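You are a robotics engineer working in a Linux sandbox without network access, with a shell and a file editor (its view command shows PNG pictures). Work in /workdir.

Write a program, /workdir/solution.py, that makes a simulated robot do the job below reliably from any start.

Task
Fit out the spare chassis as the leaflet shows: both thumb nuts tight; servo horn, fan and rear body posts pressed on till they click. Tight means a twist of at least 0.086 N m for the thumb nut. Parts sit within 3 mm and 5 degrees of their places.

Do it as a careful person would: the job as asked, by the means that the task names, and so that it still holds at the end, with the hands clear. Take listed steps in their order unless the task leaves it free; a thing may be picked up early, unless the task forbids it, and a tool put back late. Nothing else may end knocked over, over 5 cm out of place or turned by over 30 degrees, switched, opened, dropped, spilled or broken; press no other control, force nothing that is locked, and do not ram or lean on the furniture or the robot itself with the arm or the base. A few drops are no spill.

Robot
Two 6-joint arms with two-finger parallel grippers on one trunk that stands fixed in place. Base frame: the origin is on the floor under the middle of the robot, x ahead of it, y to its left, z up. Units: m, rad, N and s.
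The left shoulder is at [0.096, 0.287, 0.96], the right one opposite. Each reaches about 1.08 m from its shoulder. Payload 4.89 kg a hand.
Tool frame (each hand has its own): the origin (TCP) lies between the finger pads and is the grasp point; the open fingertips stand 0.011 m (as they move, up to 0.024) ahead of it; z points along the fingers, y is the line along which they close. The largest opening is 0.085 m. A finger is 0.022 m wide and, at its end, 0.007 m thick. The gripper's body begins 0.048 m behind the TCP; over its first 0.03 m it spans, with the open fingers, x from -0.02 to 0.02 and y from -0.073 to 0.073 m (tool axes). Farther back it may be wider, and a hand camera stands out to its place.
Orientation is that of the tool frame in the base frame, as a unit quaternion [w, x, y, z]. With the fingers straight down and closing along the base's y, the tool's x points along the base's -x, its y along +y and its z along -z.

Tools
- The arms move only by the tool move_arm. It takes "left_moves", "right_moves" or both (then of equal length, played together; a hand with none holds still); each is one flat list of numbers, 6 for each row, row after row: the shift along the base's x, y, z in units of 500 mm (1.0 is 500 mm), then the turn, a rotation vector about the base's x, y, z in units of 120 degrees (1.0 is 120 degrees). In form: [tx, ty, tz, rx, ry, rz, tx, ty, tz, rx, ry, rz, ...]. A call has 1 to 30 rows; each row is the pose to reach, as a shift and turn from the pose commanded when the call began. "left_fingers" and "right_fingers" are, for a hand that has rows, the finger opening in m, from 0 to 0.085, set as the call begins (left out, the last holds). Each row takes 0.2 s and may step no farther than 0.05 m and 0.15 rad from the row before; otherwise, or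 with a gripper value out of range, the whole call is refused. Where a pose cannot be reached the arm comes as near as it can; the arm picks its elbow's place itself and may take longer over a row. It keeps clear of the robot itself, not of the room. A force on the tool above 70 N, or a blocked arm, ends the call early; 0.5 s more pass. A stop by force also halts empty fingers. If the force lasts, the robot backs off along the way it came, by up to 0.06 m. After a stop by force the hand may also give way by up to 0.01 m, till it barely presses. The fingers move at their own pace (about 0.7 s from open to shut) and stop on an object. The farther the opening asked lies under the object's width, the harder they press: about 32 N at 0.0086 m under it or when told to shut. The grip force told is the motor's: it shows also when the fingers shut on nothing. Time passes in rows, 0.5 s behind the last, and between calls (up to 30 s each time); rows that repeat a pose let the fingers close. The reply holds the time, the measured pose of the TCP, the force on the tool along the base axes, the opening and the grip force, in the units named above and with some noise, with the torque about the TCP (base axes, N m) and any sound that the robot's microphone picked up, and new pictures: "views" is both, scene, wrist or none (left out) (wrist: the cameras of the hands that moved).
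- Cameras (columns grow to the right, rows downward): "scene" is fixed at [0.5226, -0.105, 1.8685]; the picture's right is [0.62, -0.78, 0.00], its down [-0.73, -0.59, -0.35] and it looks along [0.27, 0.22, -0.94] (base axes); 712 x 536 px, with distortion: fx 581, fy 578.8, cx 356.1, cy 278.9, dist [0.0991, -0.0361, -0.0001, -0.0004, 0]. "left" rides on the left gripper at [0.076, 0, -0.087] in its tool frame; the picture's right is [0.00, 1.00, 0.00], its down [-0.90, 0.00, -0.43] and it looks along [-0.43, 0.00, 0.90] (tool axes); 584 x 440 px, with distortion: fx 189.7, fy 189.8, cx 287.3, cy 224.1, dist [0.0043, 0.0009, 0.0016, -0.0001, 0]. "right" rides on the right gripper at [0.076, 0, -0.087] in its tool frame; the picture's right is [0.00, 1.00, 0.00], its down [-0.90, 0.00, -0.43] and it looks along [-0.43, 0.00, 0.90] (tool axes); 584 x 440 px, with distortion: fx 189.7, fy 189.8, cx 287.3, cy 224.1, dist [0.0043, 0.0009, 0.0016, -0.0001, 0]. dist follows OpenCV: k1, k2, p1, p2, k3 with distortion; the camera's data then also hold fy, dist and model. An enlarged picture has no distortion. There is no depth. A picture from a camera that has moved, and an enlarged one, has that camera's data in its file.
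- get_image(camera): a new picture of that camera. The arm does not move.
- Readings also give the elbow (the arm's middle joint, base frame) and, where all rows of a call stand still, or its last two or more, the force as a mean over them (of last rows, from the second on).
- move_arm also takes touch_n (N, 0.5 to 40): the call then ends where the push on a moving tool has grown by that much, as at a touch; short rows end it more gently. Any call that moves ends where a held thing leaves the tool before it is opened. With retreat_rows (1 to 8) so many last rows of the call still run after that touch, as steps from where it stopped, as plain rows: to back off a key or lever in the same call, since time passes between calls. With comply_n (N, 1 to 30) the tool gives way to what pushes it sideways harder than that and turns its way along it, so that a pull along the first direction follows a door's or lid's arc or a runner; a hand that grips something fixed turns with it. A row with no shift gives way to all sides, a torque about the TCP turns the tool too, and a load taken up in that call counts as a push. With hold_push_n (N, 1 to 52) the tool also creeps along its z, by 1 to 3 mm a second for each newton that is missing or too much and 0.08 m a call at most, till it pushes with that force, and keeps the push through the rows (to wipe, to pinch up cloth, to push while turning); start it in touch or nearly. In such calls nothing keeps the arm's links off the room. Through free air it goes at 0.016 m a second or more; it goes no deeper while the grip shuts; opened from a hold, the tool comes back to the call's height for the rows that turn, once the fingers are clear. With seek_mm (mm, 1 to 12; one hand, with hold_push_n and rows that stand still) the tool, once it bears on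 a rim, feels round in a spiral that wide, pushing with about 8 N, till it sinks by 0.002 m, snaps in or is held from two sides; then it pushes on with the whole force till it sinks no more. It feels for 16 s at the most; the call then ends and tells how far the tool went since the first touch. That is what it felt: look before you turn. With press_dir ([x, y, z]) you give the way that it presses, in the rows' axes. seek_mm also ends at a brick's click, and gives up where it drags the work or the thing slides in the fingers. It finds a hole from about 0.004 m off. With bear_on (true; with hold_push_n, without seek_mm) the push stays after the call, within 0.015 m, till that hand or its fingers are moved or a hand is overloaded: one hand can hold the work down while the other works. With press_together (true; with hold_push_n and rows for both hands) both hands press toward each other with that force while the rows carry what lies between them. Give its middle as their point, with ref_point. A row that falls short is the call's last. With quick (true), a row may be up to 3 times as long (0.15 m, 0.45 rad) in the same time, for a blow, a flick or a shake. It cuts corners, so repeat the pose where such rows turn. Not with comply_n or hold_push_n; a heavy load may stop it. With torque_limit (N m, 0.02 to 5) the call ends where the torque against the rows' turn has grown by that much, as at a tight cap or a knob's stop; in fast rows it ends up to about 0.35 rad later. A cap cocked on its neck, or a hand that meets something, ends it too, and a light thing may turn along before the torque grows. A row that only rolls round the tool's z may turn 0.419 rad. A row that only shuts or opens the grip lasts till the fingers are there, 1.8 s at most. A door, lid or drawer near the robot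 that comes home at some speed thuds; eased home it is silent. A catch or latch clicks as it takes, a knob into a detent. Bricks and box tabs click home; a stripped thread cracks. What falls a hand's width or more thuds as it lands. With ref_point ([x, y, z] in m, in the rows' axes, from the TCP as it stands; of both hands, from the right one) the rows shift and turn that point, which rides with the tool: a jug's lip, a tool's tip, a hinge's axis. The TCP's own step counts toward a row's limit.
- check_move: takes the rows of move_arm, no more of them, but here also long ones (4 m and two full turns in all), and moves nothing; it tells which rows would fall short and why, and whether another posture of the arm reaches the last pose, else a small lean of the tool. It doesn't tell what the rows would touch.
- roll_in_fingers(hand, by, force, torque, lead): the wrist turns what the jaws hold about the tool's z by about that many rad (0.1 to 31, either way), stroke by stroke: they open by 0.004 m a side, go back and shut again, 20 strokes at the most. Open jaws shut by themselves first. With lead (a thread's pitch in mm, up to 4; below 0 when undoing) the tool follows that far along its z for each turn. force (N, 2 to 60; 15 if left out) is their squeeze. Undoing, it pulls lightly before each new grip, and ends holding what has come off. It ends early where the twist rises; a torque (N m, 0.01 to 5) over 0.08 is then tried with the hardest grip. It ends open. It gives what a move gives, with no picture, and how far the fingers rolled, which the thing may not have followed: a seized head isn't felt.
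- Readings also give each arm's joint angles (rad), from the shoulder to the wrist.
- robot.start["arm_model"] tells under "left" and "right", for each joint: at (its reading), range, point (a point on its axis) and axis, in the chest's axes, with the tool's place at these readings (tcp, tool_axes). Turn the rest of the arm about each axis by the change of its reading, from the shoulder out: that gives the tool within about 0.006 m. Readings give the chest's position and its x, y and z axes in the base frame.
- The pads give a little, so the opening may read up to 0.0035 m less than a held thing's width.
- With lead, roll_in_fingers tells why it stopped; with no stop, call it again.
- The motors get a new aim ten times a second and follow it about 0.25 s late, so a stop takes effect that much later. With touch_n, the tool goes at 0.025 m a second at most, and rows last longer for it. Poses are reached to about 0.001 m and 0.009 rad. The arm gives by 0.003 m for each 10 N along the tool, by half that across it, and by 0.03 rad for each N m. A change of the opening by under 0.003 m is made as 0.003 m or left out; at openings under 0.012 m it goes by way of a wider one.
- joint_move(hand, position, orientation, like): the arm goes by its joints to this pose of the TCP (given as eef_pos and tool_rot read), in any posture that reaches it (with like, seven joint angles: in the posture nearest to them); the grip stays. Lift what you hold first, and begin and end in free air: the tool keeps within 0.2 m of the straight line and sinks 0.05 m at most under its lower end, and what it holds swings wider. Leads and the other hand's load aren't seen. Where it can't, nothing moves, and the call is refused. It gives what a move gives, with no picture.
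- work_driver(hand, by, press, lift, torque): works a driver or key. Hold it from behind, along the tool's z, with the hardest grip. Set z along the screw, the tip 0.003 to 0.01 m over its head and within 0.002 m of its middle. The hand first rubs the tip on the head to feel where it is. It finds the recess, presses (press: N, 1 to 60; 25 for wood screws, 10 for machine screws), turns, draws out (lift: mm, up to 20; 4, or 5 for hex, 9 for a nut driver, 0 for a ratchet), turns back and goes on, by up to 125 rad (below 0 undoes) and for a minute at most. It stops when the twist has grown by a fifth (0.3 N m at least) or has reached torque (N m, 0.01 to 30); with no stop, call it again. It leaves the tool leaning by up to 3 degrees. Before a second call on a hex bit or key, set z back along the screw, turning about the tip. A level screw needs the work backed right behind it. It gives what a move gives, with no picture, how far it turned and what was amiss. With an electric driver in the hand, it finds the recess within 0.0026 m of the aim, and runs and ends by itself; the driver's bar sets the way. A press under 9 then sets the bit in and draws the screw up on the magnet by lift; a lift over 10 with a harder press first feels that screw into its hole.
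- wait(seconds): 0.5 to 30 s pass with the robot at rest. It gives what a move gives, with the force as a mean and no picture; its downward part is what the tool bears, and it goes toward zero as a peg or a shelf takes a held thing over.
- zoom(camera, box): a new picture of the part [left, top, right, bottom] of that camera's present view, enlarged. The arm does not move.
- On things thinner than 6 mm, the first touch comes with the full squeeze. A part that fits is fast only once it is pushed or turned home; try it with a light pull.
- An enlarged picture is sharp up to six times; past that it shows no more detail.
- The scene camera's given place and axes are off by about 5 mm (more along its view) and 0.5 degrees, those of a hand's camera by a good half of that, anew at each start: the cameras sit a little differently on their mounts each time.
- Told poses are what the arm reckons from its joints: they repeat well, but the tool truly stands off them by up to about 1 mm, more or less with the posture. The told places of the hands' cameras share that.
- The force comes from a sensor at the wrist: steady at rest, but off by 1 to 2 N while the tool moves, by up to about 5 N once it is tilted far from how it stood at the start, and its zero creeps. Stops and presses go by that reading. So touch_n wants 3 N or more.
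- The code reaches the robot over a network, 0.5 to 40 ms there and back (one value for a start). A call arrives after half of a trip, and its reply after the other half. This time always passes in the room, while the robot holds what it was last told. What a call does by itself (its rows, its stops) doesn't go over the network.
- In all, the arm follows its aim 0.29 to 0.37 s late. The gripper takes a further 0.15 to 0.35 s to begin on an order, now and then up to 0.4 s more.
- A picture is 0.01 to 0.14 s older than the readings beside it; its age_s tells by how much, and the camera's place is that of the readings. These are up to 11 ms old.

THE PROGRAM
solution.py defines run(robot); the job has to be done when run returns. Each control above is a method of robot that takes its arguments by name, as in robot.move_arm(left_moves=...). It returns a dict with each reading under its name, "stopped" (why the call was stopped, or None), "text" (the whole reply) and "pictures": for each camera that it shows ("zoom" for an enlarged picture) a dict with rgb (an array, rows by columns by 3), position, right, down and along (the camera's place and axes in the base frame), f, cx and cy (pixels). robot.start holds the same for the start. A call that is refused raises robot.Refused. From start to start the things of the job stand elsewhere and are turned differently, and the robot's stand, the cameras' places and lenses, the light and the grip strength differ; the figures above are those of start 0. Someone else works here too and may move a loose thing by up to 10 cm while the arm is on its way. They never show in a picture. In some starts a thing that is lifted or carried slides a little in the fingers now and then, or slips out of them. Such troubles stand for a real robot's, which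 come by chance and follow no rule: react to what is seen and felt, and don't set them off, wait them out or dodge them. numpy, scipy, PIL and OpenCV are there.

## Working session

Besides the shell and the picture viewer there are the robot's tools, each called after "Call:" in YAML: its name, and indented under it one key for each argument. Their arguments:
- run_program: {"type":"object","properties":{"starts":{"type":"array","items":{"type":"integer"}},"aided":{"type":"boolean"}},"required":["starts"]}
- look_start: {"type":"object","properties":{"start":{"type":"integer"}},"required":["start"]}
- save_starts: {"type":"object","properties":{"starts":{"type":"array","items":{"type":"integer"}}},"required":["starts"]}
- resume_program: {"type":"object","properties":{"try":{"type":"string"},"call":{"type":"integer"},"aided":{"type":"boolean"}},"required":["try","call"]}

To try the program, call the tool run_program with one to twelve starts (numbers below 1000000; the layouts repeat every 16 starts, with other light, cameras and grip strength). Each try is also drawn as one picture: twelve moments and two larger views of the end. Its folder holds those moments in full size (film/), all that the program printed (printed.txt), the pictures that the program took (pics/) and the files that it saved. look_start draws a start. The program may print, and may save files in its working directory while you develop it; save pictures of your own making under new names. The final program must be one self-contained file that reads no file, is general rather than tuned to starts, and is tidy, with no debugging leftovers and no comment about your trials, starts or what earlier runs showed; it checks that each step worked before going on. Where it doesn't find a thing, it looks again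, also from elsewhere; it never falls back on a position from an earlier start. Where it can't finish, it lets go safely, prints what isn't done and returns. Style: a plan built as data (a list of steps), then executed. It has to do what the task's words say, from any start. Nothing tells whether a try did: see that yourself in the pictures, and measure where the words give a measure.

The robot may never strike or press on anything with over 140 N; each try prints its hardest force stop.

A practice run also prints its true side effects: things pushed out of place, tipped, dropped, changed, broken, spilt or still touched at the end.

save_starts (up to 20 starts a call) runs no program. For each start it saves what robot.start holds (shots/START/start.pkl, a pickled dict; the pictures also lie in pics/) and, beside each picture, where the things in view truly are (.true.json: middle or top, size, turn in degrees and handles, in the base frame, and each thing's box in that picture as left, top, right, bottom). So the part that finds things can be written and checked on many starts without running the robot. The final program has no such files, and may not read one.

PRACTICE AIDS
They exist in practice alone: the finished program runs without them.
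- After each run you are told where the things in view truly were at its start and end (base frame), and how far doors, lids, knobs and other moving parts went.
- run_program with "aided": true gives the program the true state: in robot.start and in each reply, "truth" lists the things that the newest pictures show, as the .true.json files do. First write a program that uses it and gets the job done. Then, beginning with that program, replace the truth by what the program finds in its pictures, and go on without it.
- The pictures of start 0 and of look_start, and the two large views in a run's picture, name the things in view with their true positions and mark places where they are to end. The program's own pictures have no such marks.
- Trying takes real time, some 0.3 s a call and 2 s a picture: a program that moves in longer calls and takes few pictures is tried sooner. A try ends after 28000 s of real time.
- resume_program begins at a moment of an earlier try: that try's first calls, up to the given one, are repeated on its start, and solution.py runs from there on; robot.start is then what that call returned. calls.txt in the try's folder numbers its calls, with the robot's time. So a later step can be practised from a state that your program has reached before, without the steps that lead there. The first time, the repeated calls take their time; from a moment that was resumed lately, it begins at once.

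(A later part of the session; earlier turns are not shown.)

```bash
cd /workdir && cat src/30_view.py src/35_find.py
```

```text
# ---------------------------------------------------------------------------- pictures and edge fits

MAT_RGB = np.array([125.0, 170.0, 160.0])
# Ranges of log brightness, log red over green and log blue over green, with the mat at MAT_RGB.
COLOURS = {
    "mat": (4.1, 5.6, -0.36, -0.19, -0.13, 0.00), "black": (2.4, 4.35, -0.16, 0.14, -0.25, 0.05),
    "carbon": (3.2, 4.9, -0.08, 0.12, -0.24, 0.02), "foam": (3.5, 4.7, -0.15, 0.03, -0.10, 0.02),
    "steel": (4.3, 5.8, -0.09, 0.10, -0.25, -0.02), "white": (4.6, 6.5, -0.08, 0.10, -0.16, 0.06),
    "cream": (4.2, 6.2, -0.04, 0.12, -0.38, -0.15), "gold": (3.5, 6.2, -0.08, 0.28, -1.00, -0.42),
    "yellow": (4.1, 5.6, -0.02, 0.20, -1.90, -0.65), "orange": (4.0, 5.4, 0.35, 0.85, -0.95, -0.35),
    "red": (3.6, 5.3, 0.55, 1.80, -0.28, 0.05), "purple": (3.0, 5.8, 0.25, 1.50, 0.25, 1.50),
    "blue": (2.8, 5.8, -2.80, -0.35, 0.08, 0.90), "green": (3.5, 5.4, -0.95, -0.33, -0.65, -0.25)}
LABELS = {name: label for label, name in enumerate([*COLOURS, "any", "fingers"])}
LABELS["mirror"] = LABELS["any"]
POLISHED = ("gold", "purple", "blue", "steel")


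def mat_colour(rgb, before):
    """The colour of the cutting mat in this picture, which serves as the white balance."""
    pixels = rgb[::4, ::4].reshape(-1, 3) + 1.0
    red, blue = pixels[:, 0] / pixels[:, 1], pixels[:, 2] / pixels[:, 1]
    teal = (red > 0.62) & (red < 0.86) & (blue > 0.76) & (blue < 1.1) & (pixels[:, 1] > 0.5 * before[1])
    return np.median(pixels[teal], axis=0) if teal.mean() > 0.12 else before


class View:
    """A picture of a hand camera, with the camera's calibrated pose."""

    def __init__(self, picture, arm):
        axes, _, back = np.linalg.svd(np.c_[picture["right"], picture["down"], picture["along"]])
        told = make_pose(picture["position"], axes @ back)
        self.rgb, self.focal = picture["rgb"], picture["f"]
        self.centre = np.array([picture["cx"], picture["cy"]])
        self.size = np.array(self.rgb.shape[1::-1])
        self.frame, self.hand = told @ arm.mount_error, told @ inverse(CAMERA)
        self.width = arm.width
        self.mat_rgb = arm.mat_rgb = mat_colour(self.rgb, arm.mat_rgb)

    @property
    def eye(self):
        return self.frame[:3, 3]

    def depth(self, points):
        return (points - self.eye) @ self.frame[:3, 2]

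    def project(self, points):
        seen = (points - self.eye) @ self.frame[:3, :3]
        return self.focal * seen[..., :2] / np.maximum(seen[..., 2:], 0.01) + self.centre

    def on_plane(self, pixels, height):
        rays = np.c_[(pixels - self.centre) / self.focal, np.ones(len(pixels))] @ self.frame[:3, :3].T
        return self.eye + rays * (height - self.eye[2]) / np.minimum(rays[:, 2:], -0.05)

    def shows(self, pixels, border=0):
        return ((pixels >= border) & (pixels <= self.size - 1 - border)).all(-1)

    @cached_property
    def contrast(self):
        """The picture in a form that makes more of a change of colour than of a shadow."""
        level = np.log(cv2.GaussianBlur(self.rgb.astype(np.float32), (0, 0), 0.8) + 20)
        return level - 0.6 * level.mean(2, keepdims=True)

    @cached_property
    def colours(self):
        """How well each pixel fits each colour class."""
        smooth = cv2.GaussianBlur(self.rgb.astype(np.float32), (0, 0), 0.8)
        level = np.log(smooth * (MAT_RGB / self.mat_rgb).astype(np.float32) + 12)
        features = (level.mean(2), level[..., 0] - level[..., 1], level[..., 2] - level[..., 1])
        glare = 0.6 * (smooth[..., :2].min(2) > 240)
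        fits = []
        for name, ranges in COLOURS.items():
            miss = sum(((feature - np.clip(feature, low, high)) / softness) ** 2
                       for feature, low, high, softness in zip(features, ranges[::2], ranges[1::2], (0.25, 0.06, 0.07)))
            fits.append(np.maximum(np.exp(-miss), glare) if name in POLISHED else np.exp(-miss))
        return np.array(fits + [np.full(glare.shape, 0.5)] * 2, np.float32)

    def paint(self, labels, model, pose, corner=(0, 0), colour=None):
        """Draws a model's colour classes into a label picture whose top left is at this pixel."""
        from_above = apply(inverse(pose), self.eye)[2] > 0
        for solid in model if from_above else [solid for solid in model[::-1] if not solid.is_mark]:
            ring = cv2.convexHull(((self.project(apply(pose, solid.corners)) - corner) * 16).astype(np.int32))
            cv2.fillConvexPoly(labels, ring, LABELS[colour or solid.colour], shift=4)

    def outline(self, model, pose, others, spacing):
        """Visible points on the outlines of a model, and the outlines' directions there."""
        eye = apply(inverse(pose), self.eye)
        points, tangents, owners = [], [], []
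        for index, solid in enumerate(model):
            if not solid.exact or (solid.is_mark and eye[2] < solid.corners[0, 2] + 0.02):
                continue
            ring = solid.corners[cv2.convexHull(self.project(apply(pose, solid.corners)).astype(np.float32),
                                                returnPoints=False)[:, 0]]
            sides = np.roll(ring, -1, 0) - ring
            ends = np.cumsum(np.linalg.norm(sides, axis=1))
            stations = np.arange(spacing / 2, ends[-1], spacing)
            side = np.searchsorted(ends, stations)
            points.append(ring[side] + sides[side] + unit(sides[side]) * (stations - ends[side])[:, None])
            tangents.append(unit(sides[side]))
            owners.append(np.full(len(side), index))
        points, tangents, owners = map(np.concatenate, (points, tangents, owners))
        placed = apply(pose, points)
        pixels = self.project(placed)
        visible = self.shows(pixels, 6)
        margins = np.array([-0.1 * MM if solid.is_mark else 0.2 * MM for solid in model])[owners]
        for solids, where in [(model, pose)] + others:
            back = inverse(where)
            for index, solid in enumerate(solids):
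                if not solid.has_body:
                    continue
                box = self.project(apply(where, solid.corners))
                near = visible & ((pixels > box.min(0) - 9) & (pixels < box.max(0) + 9)).all(1)
                near &= (owners != index) | (solids is not model)
                if near.any():
                    margin = margins[near, None] if solids is model else 0.5 * MM
                    visible[near] = ~solid.hides(apply(back, placed[near]), apply(back, self.eye), margin)
        return points[visible], tangents[visible]

    def find_edges(self, points, tangents, reach):
        """For outline points: the direction across, and the offset and strength of the edge found."""
        normals = unit(np.cross(points - self.eye, tangents))
        half_pixel = np.median(self.depth(points)) / self.focal / 2
        offsets = np.arange(-int(reach / half_pixel) - 3, int(reach / half_pixel) + 4) * half_pixel
        profile = 0
        for slide in (-0.3 * MM, 0, 0.3 * MM):
            pixels = self.project((points + tangents * slide)[:, None] + normals[:, None] * offsets[:, None])
            profile += cv2.remap(self.contrast, pixels.astype(np.float32), None, cv2.INTER_LINEAR,
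                                 borderMode=cv2.BORDER_REPLICATE) / 3
        slope = np.linalg.norm(profile[:, 4:] - profile[:, :-4], axis=2)
        before, middle, after = slope[:, :-2], slope[:, 1:-1], slope[:, 2:]
        peak = (middle > before) & (middle >= after)
        offsets = offsets[3:-3] + peak * half_pixel / 2 * (before - after) / np.minimum(before - 2 * middle + after, -1e-6)
        best = np.arange(len(points)), (peak * middle * np.exp(-(1.06 * offsets / reach) ** 2)).argmax(1)
        return normals, offsets[best], (middle * peak)[best]


def fit_edges(sights, pose, slack, reach=2.5 * MM, prior=None, axes=np.eye(3), spacing=0.8 * MM):
    """Moves a pose until the model's outlines lie on edges.

    sights: (view, model, other placed models that may hide it). slack: how far the pose is
    expected to be from the prior, along and about the given axes (mm, degrees).
    Gives the pose and the share of the outline that met an edge.
    """
    prior = pose if prior is None else prior
    frame = np.kron(np.eye(2), axes.T) / (np.array(slack) * np.repeat([MM, DEG], 3))[:, None]
    stiffness = frame.T @ frame
    finest = max(0.5 * MM, 1.6 * min(view.depth(pose[:3, 3]) / view.focal for view, _, _ in sights))
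    for round_, reach in enumerate(np.r_[np.geomspace(max(reach, finest), finest, 6), finest, finest]):
        if round_ in (0, 4):
            outlines = [(view, *view.outline(model, pose, others, spacing)) for view, model, others in sights]
        found = [(points, *view.find_edges(points, tangents @ pose[:3, :3].T, reach))
                 for view, local, tangents in outlines if len(local) for points in [apply(pose, local)]]
        if not found:
            return pose, 0.0
        points, normals, offsets, strength = map(np.concatenate, zip(*found))
        jacobian = np.c_[normals, np.cross(points - pose[:3, 3], normals)]
        away = np.r_[pose[:3, 3] - prior[:3, 3], turn_vector(pose[:3, :3] @ prior[:3, :3].T)]
        trust, step = np.clip(strength / 0.12, 0, 1) ** 2, np.zeros(6)
        for _ in range(8):
            weights = trust / (1 + ((offsets - jacobian @ step) / (0.3 * reach)) ** 2) / reach ** 2
            step = np.linalg.solve(jacobian.T @ (jacobian * weights[:, None]) + stiffness,
                                   jacobian.T @ (weights * offsets) - stiffness @ away)
        pose = make_pose(pose[:3, 3] + step[:3], turn(step[3:]) @ pose[:3, :3])
    return pose, np.mean((abs(offsets - jacobian @ step) < 0.6 * finest) & (strength > 0.04))


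def mount_error(views):
    """How the camera sits off its told place, from pictures of the finger pads."""
    for view in views:
        view.frame = CAMERA
    sights = [(view, finger_model(view.width), []) for view in views]
    pads = make_pose(UP * 0.01)
    sights = [(view, [Solid(s.colour, s.corners / MM - UP * 10, s.exact) for s in model], []) for view, model, _ in sights]
    starts = [shifted(pads, CAMERA[:3, :2] @ (np.array(shift) * 3.5 * MM)) for shift in ((0, 0), (1, 0), (-1, 0), (0, 1), (0, -1))]
    fits = [fit_edges(sights, start, (4, 4, 4, 0.5, 0.5, 0.5), 5 * MM, pads, spacing=0.4 * MM) for start in starts]
    found, share = max(fits, key=lambda fit: fit[1])
    return inverse(CAMERA) @ pads @ inverse(found) @ CAMERA, share


# ---------------------------------------------------------------------------- finding things by colour

RING = LABELS["any"]
GOOD_MERIT = 0.85
BACK_OF_TABLE = 0.92


class Evidence:
    """What a view shows that the things already known do not explain."""

    def __init__(self, view, known, largest=None):
        self.view = view
        labels = np.zeros(view.rgb.shape[:2], np.uint8)
        for model, pose in known:
            view.paint(labels, model, pose)
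        view.paint(labels, finger_model(view.width), view.hand, colour="fingers")
        explained = np.take_along_axis(view.colours, labels[None], 0)
        self.hidden = self.clutter = labels == LABELS["fingers"]
        if largest:
            self.clutter = self.hidden | self.surroundings((labels == 0) & (explained[0] < 0.5), largest)
        layers = np.r_[view.colours[:RING] - explained, explained - 1, np.ones_like(explained)] * ~self.clutter
        self.layers = np.pad(layers, ((0, 0), (1, 1), (1, 1)))

    def surroundings(self, strange, largest):
        """The pixels off the mat, and those of bulky things at the back of the table."""
        view = self.view
        familiar = cv2.morphologyEx((~strange & ~self.hidden).astype(np.uint8), cv2.MORPH_OPEN, np.ones((9, 9), np.uint8))
        if not familiar.any():
            return strange
        off_mat = cv2.fillConvexPoly(np.ones_like(familiar), cv2.convexHull(cv2.findNonZero(familiar)), 0)
        rows, columns = np.indices(strange.shape).reshape(2, -1)
        at_back = view.on_plane(np.c_[columns, rows], TABLE)[:, 0].reshape(strange.shape) > BACK_OF_TABLE
        span = int(largest * view.focal / (view.eye[2] - TABLE))
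        bulky = cv2.morphologyEx(((strange | self.hidden) & at_back).astype(np.uint8) | off_mat, cv2.MORPH_OPEN,
                                 np.ones((span, span), np.uint8))
        bulky = cv2.dilate(bulky, np.ones((span // 3,) * 2, np.uint8)) & at_back
        return (bulky | cv2.dilate(off_mat, np.ones((9, 9), np.uint8))).astype(bool) & strange

    def template(self, kind, pose):
        """Sample pixels of a model and of a ring round it: class, place from its middle, area of each."""
        middle = apply(pose, kind.middle)
        scale = self.view.focal / max(self.view.depth(middle), 0.05)
        ring = int(np.clip(3 * MM * scale, 2, 12))
        pixels = np.clip(self.view.project(apply(pose, kind.corners)), -self.view.size, 2 * self.view.size)
        corner = pixels.min(0) - ring - 1
        labels = np.zeros((np.ptp(pixels, axis=0)[::-1] + 2 * ring + 3).astype(int), np.uint8)
        self.view.paint(labels, kind.model, pose, corner)
        grown = cv2.dilate(labels, np.ones((2 * ring + 1,) * 2, np.uint8)) > 0
        stride = int(np.sqrt(grown.sum() / 500)) + 1
        rows, columns = np.nonzero((grown & (labels != RING))[::stride, ::stride])
        classes = labels[rows * stride, columns * stride]
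        places = np.c_[columns, rows] * stride + corner - self.view.project(middle)
        return np.where(classes == 0, RING, classes), places, (stride / scale) ** 2

    def sample(self, classes, places, middles):
        pixels = np.clip((self.view.project(middles) + 1.5).astype(np.float32)[:, None] + places.astype(np.float32),
                         0, (self.view.size + 1).astype(np.float32)).astype(np.int32)
        return self.layers[classes, pixels[..., 1], pixels[..., 0]]


def placed(kind, rotation, middle):
    return make_pose(middle - rotation @ kind.middle, rotation)


def best_match(kind, evidence, rotation, middles):
    """The score and pose of the best of these places for the model's middle."""
    total = np.zeros(len(middles))
    pose = placed(kind, rotation, middles.mean(0))
    for item in evidence:
        classes, places, area = item.template(kind, pose)
        total += item.sample(classes, places, middles).sum(1) * area
    return total.max(), placed(kind, rotation, middles[total.argmax()])


def match_quality(kind, evidence, pose):
    """Near 1 where a model explains its pixels and stands free, near 0 or below where it does not."""
    gain, seen = np.zeros(2), np.zeros(2)
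    for item in evidence:
        classes, places, _ = item.template(kind, pose)
        middle, ring = apply(pose, kind.middle)[None], classes == RING
        gain += np.bincount(ring, item.sample(classes, places, middle)[0], 2) / max(len(ring), 1)
        seen += np.bincount(ring, item.sample(RING + 1, places, middle)[0], 2) / max(len(ring), 1)
    return gain / np.maximum(seen, 1e-6) @ [1, 0.7] * min(1.0, seen.sum() / 0.7)


def grid(spans, counts):
    return np.stack(np.meshgrid(*[np.linspace(-span, span, count) for span, count in zip(spans, counts)]), -1).reshape(-1, 3)


def attitudes(kind, tumbled):
    """Rotations worth trying: upright, or else lying any other way."""
    count = 36 if kind.radius > 0.03 else 24
    if not tumbled:
        return turns_about_z(count)[:max(1, count // len(kind.symmetries))]
    sides = turns_about_z(4)[:max(1, 4 // len(kind.symmetries))]
    tilts = (25, 50, 75, 90, 110, 140, 180) if kind.symmetries is ROUND else (25, 55, 90, 115, 150, 180)
    return [yaw @ turn([tilt * DEG, 0, 0]) @ side for tilt in tilts for side in sides for yaw in turns_about_z(count)]


def scan(kind, evidence, around, radius, rotations, lifts):
    """The best few poses near a place, the model's lowest point so far above the table."""
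    step = max(radius / 8, min(kind.size.min() / 6, 4 * MM))
    offsets = grid((radius, radius, 0), (2 * int(radius / step) + 1,) * 2 + (1,))
    offsets = (offsets[:, None] + np.outer(lifts, UP)).reshape(-1, 3)
    matches = []
    for rotation in rotations:
        height = TABLE - ((kind.corners - kind.middle) @ rotation[2]).min()
        matches.append(best_match(kind, evidence, rotation, offsets + [*around[:2], height]))
    return [pose for _, pose in sorted(matches, key=lambda match: -match[0])[:4]]


def polish(kind, evidence, pose, upright):
    """Climbs to the best match near a pose."""
    for step in (4 * MM, 2 * MM, 1 * MM):
        angle = min(step / kind.radius * 1.5, 15 * DEG)
        turns = [np.eye(3)] + [turn(axis * angle * s) for axis in ([UP] if upright else np.eye(3)) for s in BOTH]
        offsets = grid((step, step, 0), (5, 5, 1)) if upright else grid((step,) * 3, (5, 5, 3))
        for _ in range(8):
            before = pose
            score, pose = max((best_match(kind, evidence, change @ pose[:3, :3], apply(pose, kind.middle) + offsets)
                               for change in turns), key=lambda match: match[0])
            pose = raised(pose, max(0.0, TABLE - 1.5 * MM - apply(pose, kind.corners)[:, 2].min()))
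            if np.less(difference(before, pose), (0.6 * step, 1e-6)).all():
                break
    return score, pose


def likely_places(kind, evidence, on_table):
    """Where the views show unexplained patches of a thing's key colour."""
    found = []
    for item in evidence:
        view = item.view
        span = max(3, int(kind.size[:2].min() * 0.8 * view.focal / (view.eye[2] - TABLE)))
        level = cv2.blur(cv2.blur(np.maximum(item.layers[LABELS[kind.key], 1:-1, 1:-1], 0), (span, span)), (span, span))
        rows, columns = np.nonzero((level == cv2.dilate(level, np.ones((span, span), np.uint8))) & (level > 0.06))
        places = view.on_plane(np.c_[columns, rows], TABLE + kind.size[2] / 2)
        found += [(value, place) for value, place in zip(level[rows, columns], places) if on_table(place)]
    chosen = []
    for _, place in sorted(found, key=lambda entry: -entry[0]):
        if all(np.linalg.norm(place - other) > max(0.4 * kind.radius, 0.012) for other in chosen):
            chosen.append(place)
    return chosen[:12]


def search(kind, evidence, on_table, tumbled=False):
    """The best match for a thing anywhere in the views: quality and pose."""
    loose = bool(kind.grips)
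    best = (-1.0, None)
    for place in likely_places(kind, evidence, on_table):
        near = [item for item in evidence if item.view.shows(item.view.project(place), -20)]
        lifts = np.array([0, 7, 15]) * MM if loose and len(near) > 1 else [0]
        radius = max(0.55 * kind.radius, 0.014)
        pose = scan(kind, near, place, radius, attitudes(kind, tumbled), lifts)[0]
        if match_quality(kind, near, pose) > best[0] - 0.25:
            pose = polish(kind, near, pose, not tumbled)[1]
            best = max(best, (match_quality(kind, near, pose), pose), key=lambda match: match[0])
    return best


def fins_crosswise(views, pose):
    """Whether the speed control's fins run across the x of this pose."""
    along, across = 0.0, 0.0
    for view in views:
        top = apply(pose, grid((11 * MM, 11 * MM, 0), (60, 60, 1)) + UP * 18 * MM).reshape(60, 60, 3)
        patch = cv2.remap(view.contrast.sum(2), view.project(top).astype(np.float32), None, cv2.INTER_LINEAR)
        along, across = along + patch.mean(0).var(), across + patch.mean(1).var()
    return along > across


def refine(kind, evidence, pose, others):
    """Fits a rough pose to the edges; gives a merit of up to about 1, and the pose."""
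    sights = [(item.view, kind.model, others + [(finger_model(item.view.width), item.view.hand)]) for item in evidence]
    spacing = max(0.6 * MM, kind.radius / 50)
    starts = [pose]
    if kind is CONTROL and fins_crosswise([item.view for item in evidence], pose):
        starts = [pose @ make_pose(rotation=spin(np.pi / 2))]
    if tilt_of(pose) < 20 * DEG:
        level = placed(kind, swing(starts[0][:3, 2], UP) @ starts[0][:3, :3], apply(pose, kind.middle))
        starts += [level] + [raised(level, TABLE - level[2, 3])] * int(level[2, 3] < TABLE + 4 * MM)
    slacks = ((3, 3, 3, 10, 10, 10), (3, 3, 3, 0.02, 0.02, 10), (3, 3, 0.1, 0.02, 0.02, 10))
    fits = [fit_edges(sights, start, slack, spacing=spacing) for start, slack in zip(starts, slacks)]
    return max(((0.6 * (share + bonus) + 0.5 * match_quality(kind, evidence, pose), pose)
                for (pose, share), bonus in zip(fits, (0, 0.03, 0.06))), key=lambda match: match[0])


def locate(kind, evidence, guess, others, radius):
    """The exact pose of a part that close views show near a guess: merit and pose."""
    middle = apply(guess, kind.middle)
    lowest = apply(guess, kind.corners)[:, 2].min() - TABLE
    lifts = np.unique(np.r_[0, 6 * MM, 14 * MM, max(lowest, 0)].round(3))
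    best = refine(kind, evidence, polish(kind, evidence, guess, False)[1], others)
    for tumbled in (False, True):
        if best[0] < GOOD_MERIT or (kind is SERVO and not tumbled):
            for pose in scan(kind, evidence, middle, radius, attitudes(kind, tumbled), lifts)[:4 if tumbled else 2]:
                best = max(best, refine(kind, evidence, polish(kind, evidence, pose, False)[1], others),
                           key=lambda match: match[0])
    return best
```

```bash
cd /workdir && cat src/40_arm.py src/50_plan.py
```

```text
# ---------------------------------------------------------------------------- the arms

DOWN = np.diag([-1.0, 1.0, -1.0])
CAMERA = make_pose((0.0763, 0, -0.0865), np.array([[0, 1, 0], [-0.9029, 0, -0.4298], [-0.4298, 0, 0.9029]]).T)
UPPER_ARM, FOREARM, SIDE_OFFSET, WRIST_LINK, TOOL_LENGTH = 0.425, 0.392, 0.134, 0.1, 0.242
MAX_STRETCH, MAX_ROLL = 0.806, 168 * DEG
WIDE_OPEN = 0.085


def tool_turn(yaw, lean=0.0):
    """Fingers down, camera looking towards this yaw; a positive lean lifts the camera's side."""
    return spin(yaw) @ turn([0, lean, 0]) @ DOWN


class Arm:
    """One arm with its hand and camera."""

    def __init__(self, robot, name, readings):
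        self.robot, self.name, self.readings = robot, name, readings
        self.side = 1 if name == "left" else -1
        chest = make_pose(readings["chest position"], np.array(readings["chest axes"]).T)
        self.base = apply(chest, np.array(readings["arm_model"][name]["point"][0]))
        self.offset = np.zeros(3)
        self.aim, self.trust = self.pose, 0
        self.lens = readings["pictures"][name]
        self.mount_error = np.eye(4)
        self.mat_rgb = mat_colour(self.lens["rgb"], MAT_RGB / 2)

    @property
    def pose(self):
        w, x, y, z = self.readings[self.name + "_tool_rot"]
        return make_pose(self.readings[self.name + "_eef_pos"] - self.offset, Rotation.from_quat([x, y, z, w]).as_matrix())

    @property
    def width(self):
        return self.readings[self.name + "_gripper_width"]

    @property
    def force(self):
        return np.array(self.readings[self.name + "_wrist_force"])

    def posture(self, poses):
        """Stretch of the two long links, wrist roll, and points along wrist and forearm."""
        along = poses[..., :3, 2]
        wrist = poses[..., :3, 3] - TOOL_LENGTH * along - self.base
        radius = np.maximum(np.hypot(wrist[..., 0], wrist[..., 1]), SIDE_OFFSET)
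        heading = np.arctan2(wrist[..., 1], wrist[..., 0]) + self.side * np.arcsin(SIDE_OFFSET / radius)
        outward = np.stack([np.cos(heading), np.sin(heading), 0 * heading], -1)
        across = np.cross(UP, outward)
        link = unit(np.cross(along, across))
        bend = wrist - WRIST_LINK * link
        roll = np.arctan2((link * poses[..., :3, 1]).sum(-1), -(link * poses[..., :3, 0]).sum(-1))
        end = bend + self.side * SIDE_OFFSET * across
        joints = np.stack([wrist, bend, (bend + end) / 2, end, 0.92 * end + 0.012 * UP, 0.84 * end + 0.024 * UP], -2)
        return np.linalg.norm(end, axis=-1), roll, joints + self.base

    def reaches(self, poses):
        stretch, roll, _ = self.posture(poses)
        return (stretch < MAX_STRETCH) & (stretch > 0.3) & (abs(roll) < MAX_ROLL)

    def call(self, control, **arguments):
        self.readings.update(stopped=None, sound=None)
        self.readings.update(getattr(self.robot, control)(**arguments))
        return self.readings["stopped"]

    def path(self, start, end, stride):
        """Poses from start to end, turning the way round that the wrist allows."""
        leans = [swing(-UP, pose[:3, 2]) for pose in (start, end)]
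        yaws = [turn_vector(lean.T @ pose[:3, :3] @ DOWN)[2] for lean, pose in zip(leans, (start, end))]
        first, last = map(turn_vector, leans)
        shift, short = end[:3, 3] - start[:3, 3], (yaws[1] - yaws[0] + np.pi) % (2 * np.pi) - np.pi
        for yaw in (short, short - np.copysign(2 * np.pi, short)):
            angle = np.hypot(yaw, np.linalg.norm(last - first))
            count = int(max(np.linalg.norm(shift) / stride, angle / 0.125)) + 1
            poses = np.array([make_pose(start[:3, 3] + share * shift,
                                        turn(first + share * (last - first)) @ spin(yaws[0] + share * yaw) @ DOWN)
                              for share in np.linspace(0, 1, count + 1)])
            if abs(np.diff(self.posture(poses)[1])).max() < np.pi:
                break
        return list(poses[1:])

    def move(self, *goals, stride=0.045, opening=None, **options):
        """Goes through the goals in turn; tells why it was stopped, if it was."""
        poses = []
        for goal in goals:
            poses += self.path(poses[-1] if poses else self.aim, goal, stride)
        if opening is not None:
            options[self.name + "_fingers"] = float(np.clip(opening, 0, WIDE_OPEN))
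        while poses:
            turns = np.array([turn_vector(pose[:3, :3] @ self.aim[:3, :3].T) for pose in poses[:30]])
            count = max(1, np.cumprod(np.linalg.norm(turns, axis=1) < 2.8).sum())
            shifts = np.array(poses[:count])[:, :3, 3] - self.aim[:3, 3]
            rows = np.c_[shifts / 0.5, turns[:count] / (120 * DEG)]
            stopped = self.call("move_arm", **{self.name + "_moves": rows.ravel().tolist()}, **options)
            self.follow_aim(poses[:count], stopped, "hold_push_n" in options)
            poses = poses[count:]
            if stopped:
                return stopped
        return None

    def follow_aim(self, rows, stopped, pushed):
        """Keeps track of the commanded pose, which the joints' friction scatters the readings round."""
        span = rows[-1][:3, 3] - self.aim[:3, 3]
        self.aim = rows[-1]
        if stopped:
            self.aim = shifted(self.aim, unit(span) * (unit(span) @ (self.pose - self.aim)[:3, 3]))
        if pushed or np.greater(difference(self.aim, self.pose), (0.002, 0.02)).any():
            self.lose_aim()
        elif not stopped and np.linalg.norm(span) > 0.012:
            self.trust = min(self.trust + 1, 6)
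            error = turn_vector(self.pose[:3, :3] @ self.aim[:3, :3].T)
            self.aim = make_pose(self.aim[:3, 3] + (self.pose - self.aim)[:3, 3] / self.trust,
                                 turn(error / self.trust) @ self.aim[:3, :3])

    def lose_aim(self):
        self.aim, self.trust = self.pose, 0

    def travel(self, *goals, **options):
        """A move through free air, which has to arrive."""
        goals = [goal for goal, after in zip(goals, goals[1:]) if sum(difference(goal, after)) > 1e-4] + [goals[-1]]
        stopped = self.move(*goals, **options)
        if not stopped and difference(self.pose, goals[-1])[0] > 0.004:
            stopped = self.move(goals[-1])
        if stopped or difference(self.pose, goals[-1])[0] > 0.004:
            raise Trouble(f"the {self.name} arm did not arrive ({stopped})")

    def lower(self, height, touch=4.0):
        """Sinks straight down to this height of the TCP; tells whether it touched something first."""
        return self.move(raised(self.aim, height - self.pose[2, 3]), stride=3 * MM, touch_n=touch)

    def set_fingers(self, opening):
        self.move(self.aim, self.aim, self.aim, self.aim, opening=opening)

    def look(self, points, most=6.0):
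        """An enlarged picture that takes in these points."""
        self.call("wait", seconds=0.5)
        height, width = self.lens["rgb"].shape[:2]
        seen = apply(inverse(self.pose @ CAMERA @ self.mount_error), points)
        pixels = self.lens["f"] * seen[:, :2] / np.maximum(seen[:, 2:], 0.02) + [self.lens["cx"], self.lens["cy"]]
        size = np.array([width, height])
        pixels = np.clip(pixels, 0, size)
        box = size * min(1.0, max((np.ptp(pixels, axis=0) / size).max(), 1 / most))
        corner = np.clip((pixels.min(0) + pixels.max(0) - box) / 2, 0, size - box)
        self.call("zoom", camera=self.name, box=[int(value) for value in np.r_[corner, corner + box]])
        view = View(self.readings["pictures"]["zoom"], self)
        drift = self.pose[:3, 3] - view.hand[:3, 3]
        self.offset, self.aim = self.offset + drift, shifted(self.aim, -drift)
        return view


# ---------------------------------------------------------------------------- planning grasps

MAP_CORNER, MAP_SHAPE = np.array([0.25, -0.85]), (1150, 1900)
SIDE_ROOM = ((1, 2.0), (2, 0.8), (3, 0.3), (5, 0.0))  # millimetres left beside the fingers, and their cost
CARRY_HEIGHT = TABLE + 0.095


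def cells(points, size=1):
    index = ((points[..., :2] - MAP_CORNER) / (size * MM) + 0.5).astype(np.int32)
    return tuple(np.clip(index[..., axis], 0, MAP_SHAPE[axis] // size - 1) for axis in (0, 1))


def disc(radius):
    return (np.hypot(*np.mgrid[-radius:radius + 1, -radius:radius + 1]) <= radius + 0.3).astype(np.uint8)


@lru_cache(maxsize=64)
def hand_points(gap_mm):
    """Points on the fingertips' corners, all over the fingers, and on the rest of the hand."""
    fingers = finger_model(gap_mm * MM)
    tips = np.concatenate([solid.corners for solid in fingers if solid.exact])
    slim = [solid.surface((2 if solid.corners[:, 2].max() > fingertip(gap_mm * MM) - 0.02 else 4) * MM) for solid in fingers]
    return tips[tips[:, 2] > 0][::2], np.concatenate(slim), np.concatenate([solid.surface(7 * MM) for solid in HAND_BODY])


class Relief:
    """The height of everything on the table, a cell to the millimetre."""

    def __init__(self, known, clutter):
        heights = np.kron(clutter, np.ones((10, 10), np.float32))
        for model, pose in known:
            for solid in model:
                if solid.has_body:
                    self.add(heights, solid, pose)
        self.widened = {room: cv2.dilate(heights, disc(room)) for room, _ in SIDE_ROOM}
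        self.coarse = heights.reshape(-1, 10, MAP_SHAPE[1] // 10, 10).max((1, 3))
        self.for_travel = cv2.dilate(self.coarse, disc(1))
        self.for_links = [(cv2.dilate(self.coarse, disc(radius)), below) for radius, below in ((4, 0.068), (7, 0.045))]

    @staticmethod
    def add(heights, solid, pose):
        rows, columns = cells(apply(pose, solid.corners))
        window = np.s_[rows.min():rows.max() + 1, columns.min():columns.max() + 1]
        places = np.moveaxis(np.mgrid[window], 0, -1) * MM + MAP_CORNER - pose[:2, 3]
        normals = solid.planes[:, :3] @ pose[:3, :3].T
        slopes = np.where(abs(normals[:, 2]) < 1e-4, 1e-4, normals[:, 2])
        levels = (0.2 * MM - solid.planes[:, 3] - places @ normals[:, :2].T) / slopes + pose[2, 3]
        top, bottom = levels[..., slopes > 0].min(-1), levels[..., slopes < 0].max(-1)
        heights[window] = np.maximum(heights[window], np.where(top > bottom, top, 0))

    def above(self, points, room, margin=1.2 * MM):
        return (points[..., 2] > self.widened[room][cells(points)] + margin).all(-1)

    def links_clear(self, arm, poses):
        joints = arm.posture(poses)[2]
        return np.all([(joints[..., 2] > heights[cells(joints, 10)] + below).all(-1)
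                       for heights, below in self.for_links], 0)

    def free(self, arm, poses, points):
        """At which poses the arm may travel, given points on its hand and load."""
        carried = points @ poses[:, :3, :3].swapaxes(1, 2) + poses[:, None, :3, 3]
        return ((carried[..., 2] > self.for_travel[cells(carried, 10)] + 0.012).all(1)
                & self.links_clear(arm, poses) & arm.reaches(poses))

    def crowding(self, pose, *gaps):
        """What it costs to have the hand here with these openings; infinite where it would touch."""
        points = [hand_points(round(gap / MM)) for gap in gaps]
        fingers = apply(pose, np.concatenate([part[1] for part in points]))
        if not self.above(apply(pose, points[0][2]), 5, 4 * MM):
            return np.inf
        cost = next((cost for room, cost in SIDE_ROOM[::-1] if self.above(fingers, room)), np.inf)
        return cost + 0.3 * (not self.above(fingers, 1, 2.4 * MM))


@lru_cache(maxsize=None)
def grasps_of(kind):
    """The ways to hold a part: poses of the TCP in its frame, widths, costs and families."""
    poses, widths, costs, families = [], [], [], []
    for axis, middle, size in kind.grips:
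        middle, size = np.array(middle) * MM, np.array(size) * MM
        patch = grid(size / 2 * (np.arange(3) != axis), np.where(np.arange(3) == axis, 1, 17))
        area = np.prod(np.delete(size, axis))
        full_area = np.prod(np.minimum(np.delete(size, axis), (22 * MM, 14 * MM)))
        for sign in BOTH[:2 if len(kind.symmetries) == 1 else 1]:
            for angle in np.arange(-180, 180, 7.5) * DEG:
                closing = np.eye(3)[axis] * sign
                along = turn(closing * angle) @ -UP
                rotation = np.c_[np.cross(closing, along), closing, along]
                across, _, deep = (patch @ rotation).T
                for depth in np.arange(deep.min() + 4 * MM, min(deep.max() + 5 * MM, deep.min() + 0.04), 1.0 * MM):
                    for aside in np.array([0, 4, -4, 8, -8, 12, -12, 16, -16]) * MM:
                        outside = np.maximum(np.c_[abs(across - aside) - 5.9 * MM, deep - depth + 5 * MM], 0)
                        touched = (np.linalg.norm(outside, axis=1) < 5 * MM) & (deep > depth - 36 * MM)
                        hold = np.sqrt(touched.mean() * area / full_area)
                        if hold > 0.52:
                            off_centre = np.linalg.norm(patch[touched].mean(0)[:2])
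                            tcp = middle + aside * rotation[:, 0] + (depth - fingertip(size[axis])) * along
                            poses.append(make_pose(tcp, rotation))
                            widths.append(size[axis])
                            costs.append(5 * max(0.0, 1 - hold) + 120 * off_centre + 20 * abs(aside) + 8 * size[axis])
                            families.append(hash((axis, sign, angle)))
    return tuple(map(np.array, (poses, widths, costs, families)))


def lean_of(poses):
    return np.arccos(np.clip(-poses[..., 2, 2], -1, 1))


class Station:
    """The cost of having an arm's hand at a part, for every grasp and every pose the part may have."""

    def __init__(self, arm, relief, kind, grasps, poses, pose_costs, spares, lean_limit, lean_cost, lift):
        self.relief, self.spares = relief, spares
        self.poses = np.array(poses)
        self.grasps, self.widths = (column[grasps] for column in grasps_of(kind)[:2])
        axes = np.einsum("pk,gkj->gpj", self.poses[:, 2, :3], self.grasps[:, :3, :3])
        self.bounds = np.full(axes.shape[:2], np.inf)
        index = np.nonzero((-axes[..., 2] > np.cos(lean_limit)) & (abs(axes[..., 1]) < 0.45))
        hands = self.poses[index[1]] @ self.grasps[index[0]]
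        lifted = hands.copy()
        lifted[:, 2, 3] += lift
        fit = arm.reaches(hands) & arm.reaches(lifted) & relief.links_clear(arm, hands)
        for width in np.unique(self.widths):
            chosen = fit & (self.widths[index[0]] == width)
            tips = hand_points(round(width / MM))[0] @ hands[chosen, :3, :3].swapaxes(1, 2) + hands[chosen, None, :3, 3]
            fit[chosen] = relief.above(tips, 1)
        stretch, roll, _ = arm.posture(hands)
        costs = (lean_cost * lean_of(hands) / DEG + 30 * np.maximum(stretch - 0.775, 0) + 0.1 * abs(roll) ** 2 / 2
                 + np.broadcast_to(pose_costs, len(poses))[index[1]])
        self.bounds[index] = np.where(fit, costs, np.inf)

    def best(self, grasp):
        """Cost, pose of the part and opening of the fingers for the best way to use a grasp here."""
        best, width = (np.inf, None, None), self.widths[grasp]
        for option in np.argsort(self.bounds[grasp])[:40]:
            for spare, cost in self.spares:
                cost += self.bounds[grasp, option]
                if cost < best[0] and width + spare <= WIDE_OPEN:
                    cost += self.relief.crowding(self.poses[option] @ self.grasps[grasp], width, width + spare)
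                    if cost < best[0]:
                        best = (cost, self.poses[option], width + spare)
        return best


@dataclass
class Route:
    """How one arm takes a part from one pose to another."""
    cost: float
    arm: Arm
    grasp: np.ndarray
    width: float
    source: np.ndarray
    opening: float
    target: np.ndarray
    release: float


def clears_part(kind, grasp, width):
    points = hand_points(round(width / MM) + 2)
    points = apply(grasp, np.concatenate(points[1:]))
    points = points[(abs(points - kind.middle) < kind.size / 2 + MM).all(1)]
    return not any(solid.contains(points, 0.7 * MM).any() for solid in kind.model if solid.has_body)


def best_route(arm, relief, kind, pose, targets, target_costs, lean_limit, lean_cost, lift):
    """The cheapest grasp that serves both where a part is and at one of the targets, or None."""
    poses, widths, costs, families = grasps_of(kind)
    sources = [pose @ make_pose(rotation=symmetry) for symmetry in kind.symmetries]
    spares = ((12 * MM, 0.0), (8 * MM, 0.3), (5 * MM, 0.8))

    def source_station(grasps):
        return Station(arm, relief, kind, grasps, sources, 0, spares, 62 * DEG, 0.01, 0.08)

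    upright = np.array(targets)[:, 2, :3]
    usable = np.flatnonzero((poses[:, :3, 2] @ np.unique(upright.round(3), axis=0).T).min(1) < -np.cos(lean_limit))
    bounds = source_station(usable).bounds.min(1) + costs[usable]
    usable = usable[np.argsort(bounds)[:np.isfinite(bounds).sum()]]
    if len(targets) > 100:
        shortlist = {}
        for grasp in usable:
            members = shortlist.setdefault(families[grasp], [])
            if len(members) < 5 and clears_part(kind, poses[grasp], widths[grasp]):
                members.append(grasp)
        usable = np.array([grasp for members in shortlist.values() for grasp in members], int)
    if not len(usable):
        return None
    source = source_station(usable)
    target = Station(arm, relief, kind, usable, targets, target_costs, ((8 * MM, 0.0), (4 * MM, 0.1)),
                     lean_limit, lean_cost, lift)
    bounds = costs[usable] + source.bounds.min(1) + target.bounds.min(1)
    best = None
    for index in np.argsort(bounds)[:600]:
        grasp = usable[index]
        if bounds[index] >= (best.cost - 0.05 if best else np.inf):
            break
        if clears_part(kind, poses[grasp], widths[grasp]):
            take = source.best(index)
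            leave = target.best(index) if take[1] is not None else take
            cost = costs[grasp] + take[0] + leave[0]
            if cost < (best.cost if best else np.inf):
                best = Route(cost, arm, poses[grasp], widths[grasp], *take[1:], *leave[1:])
    return best



def thinned(points):
    return points[np.unique((points / (8 * MM)).round(), axis=0, return_index=True)[1]]


def way_to(arm, relief, goal, points):
    """Poses to pass on a free way to a goal: straight up, across, and straight down."""
    ends = []
    for pose in (arm.aim, goal):
        column = np.array([raised(pose, height) for height in np.arange(0, 0.2, 0.01)])
        usable = max(1, np.cumprod(arm.reaches(column)).sum())
        free = np.flatnonzero(relief.free(arm, column, points)[:usable])
        ends.append(column[free[0] if len(free) else usable - 1])
    for pull in (0, 0.06, 0.14, 0.24):
        for level in TABLE + np.array([0, 0.125, 0.15, 0.18, 0.22, 0.3]):
            over = [shifted(end, unit((arm.base - end[:3, 3]) * [1, 1, 0]) * pull + UP * max(0.0, level - end[2, 3]))
                    for end in ends]
            stops = [ends[0], *over, ends[1]]
            poses = np.array([pose for start, end in zip(stops, stops[1:]) for pose in arm.path(start, end, 0.012)])
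            away = np.min([np.linalg.norm(poses[:, :3, 3] - end[:3, 3], axis=1) for end in ends], 0) > 0.006
            if not away.any() or relief.free(arm, poses[away], points).all():
                return stops + [goal]
    raise Trouble(f"the {arm.name} arm has no free way")


def viewpoints(arm, relief, point, baseline):
    """Two poses of the hand, side by side, that look at a point from near by; or None."""
    heading = np.arctan2(*(point - arm.base)[1::-1])
    hand = thinned(np.concatenate(hand_points(85)[1:]))
    for lean in np.array([0, -12, -24, -36, -48]) * DEG:
        for distance in (0.10, 0.13, 0.17):
            for yaw in heading + np.array([0, 30, -30]) * DEG:
                rotation = tool_turn(yaw, lean)
                pair = np.array([make_pose(point - rotation @ (0.005, 0, distance) + s * 0.045 * baseline, rotation)
                                 for s in BOTH])
                if relief.free(arm, pair, hand).all():
                    return pair
    return None
```

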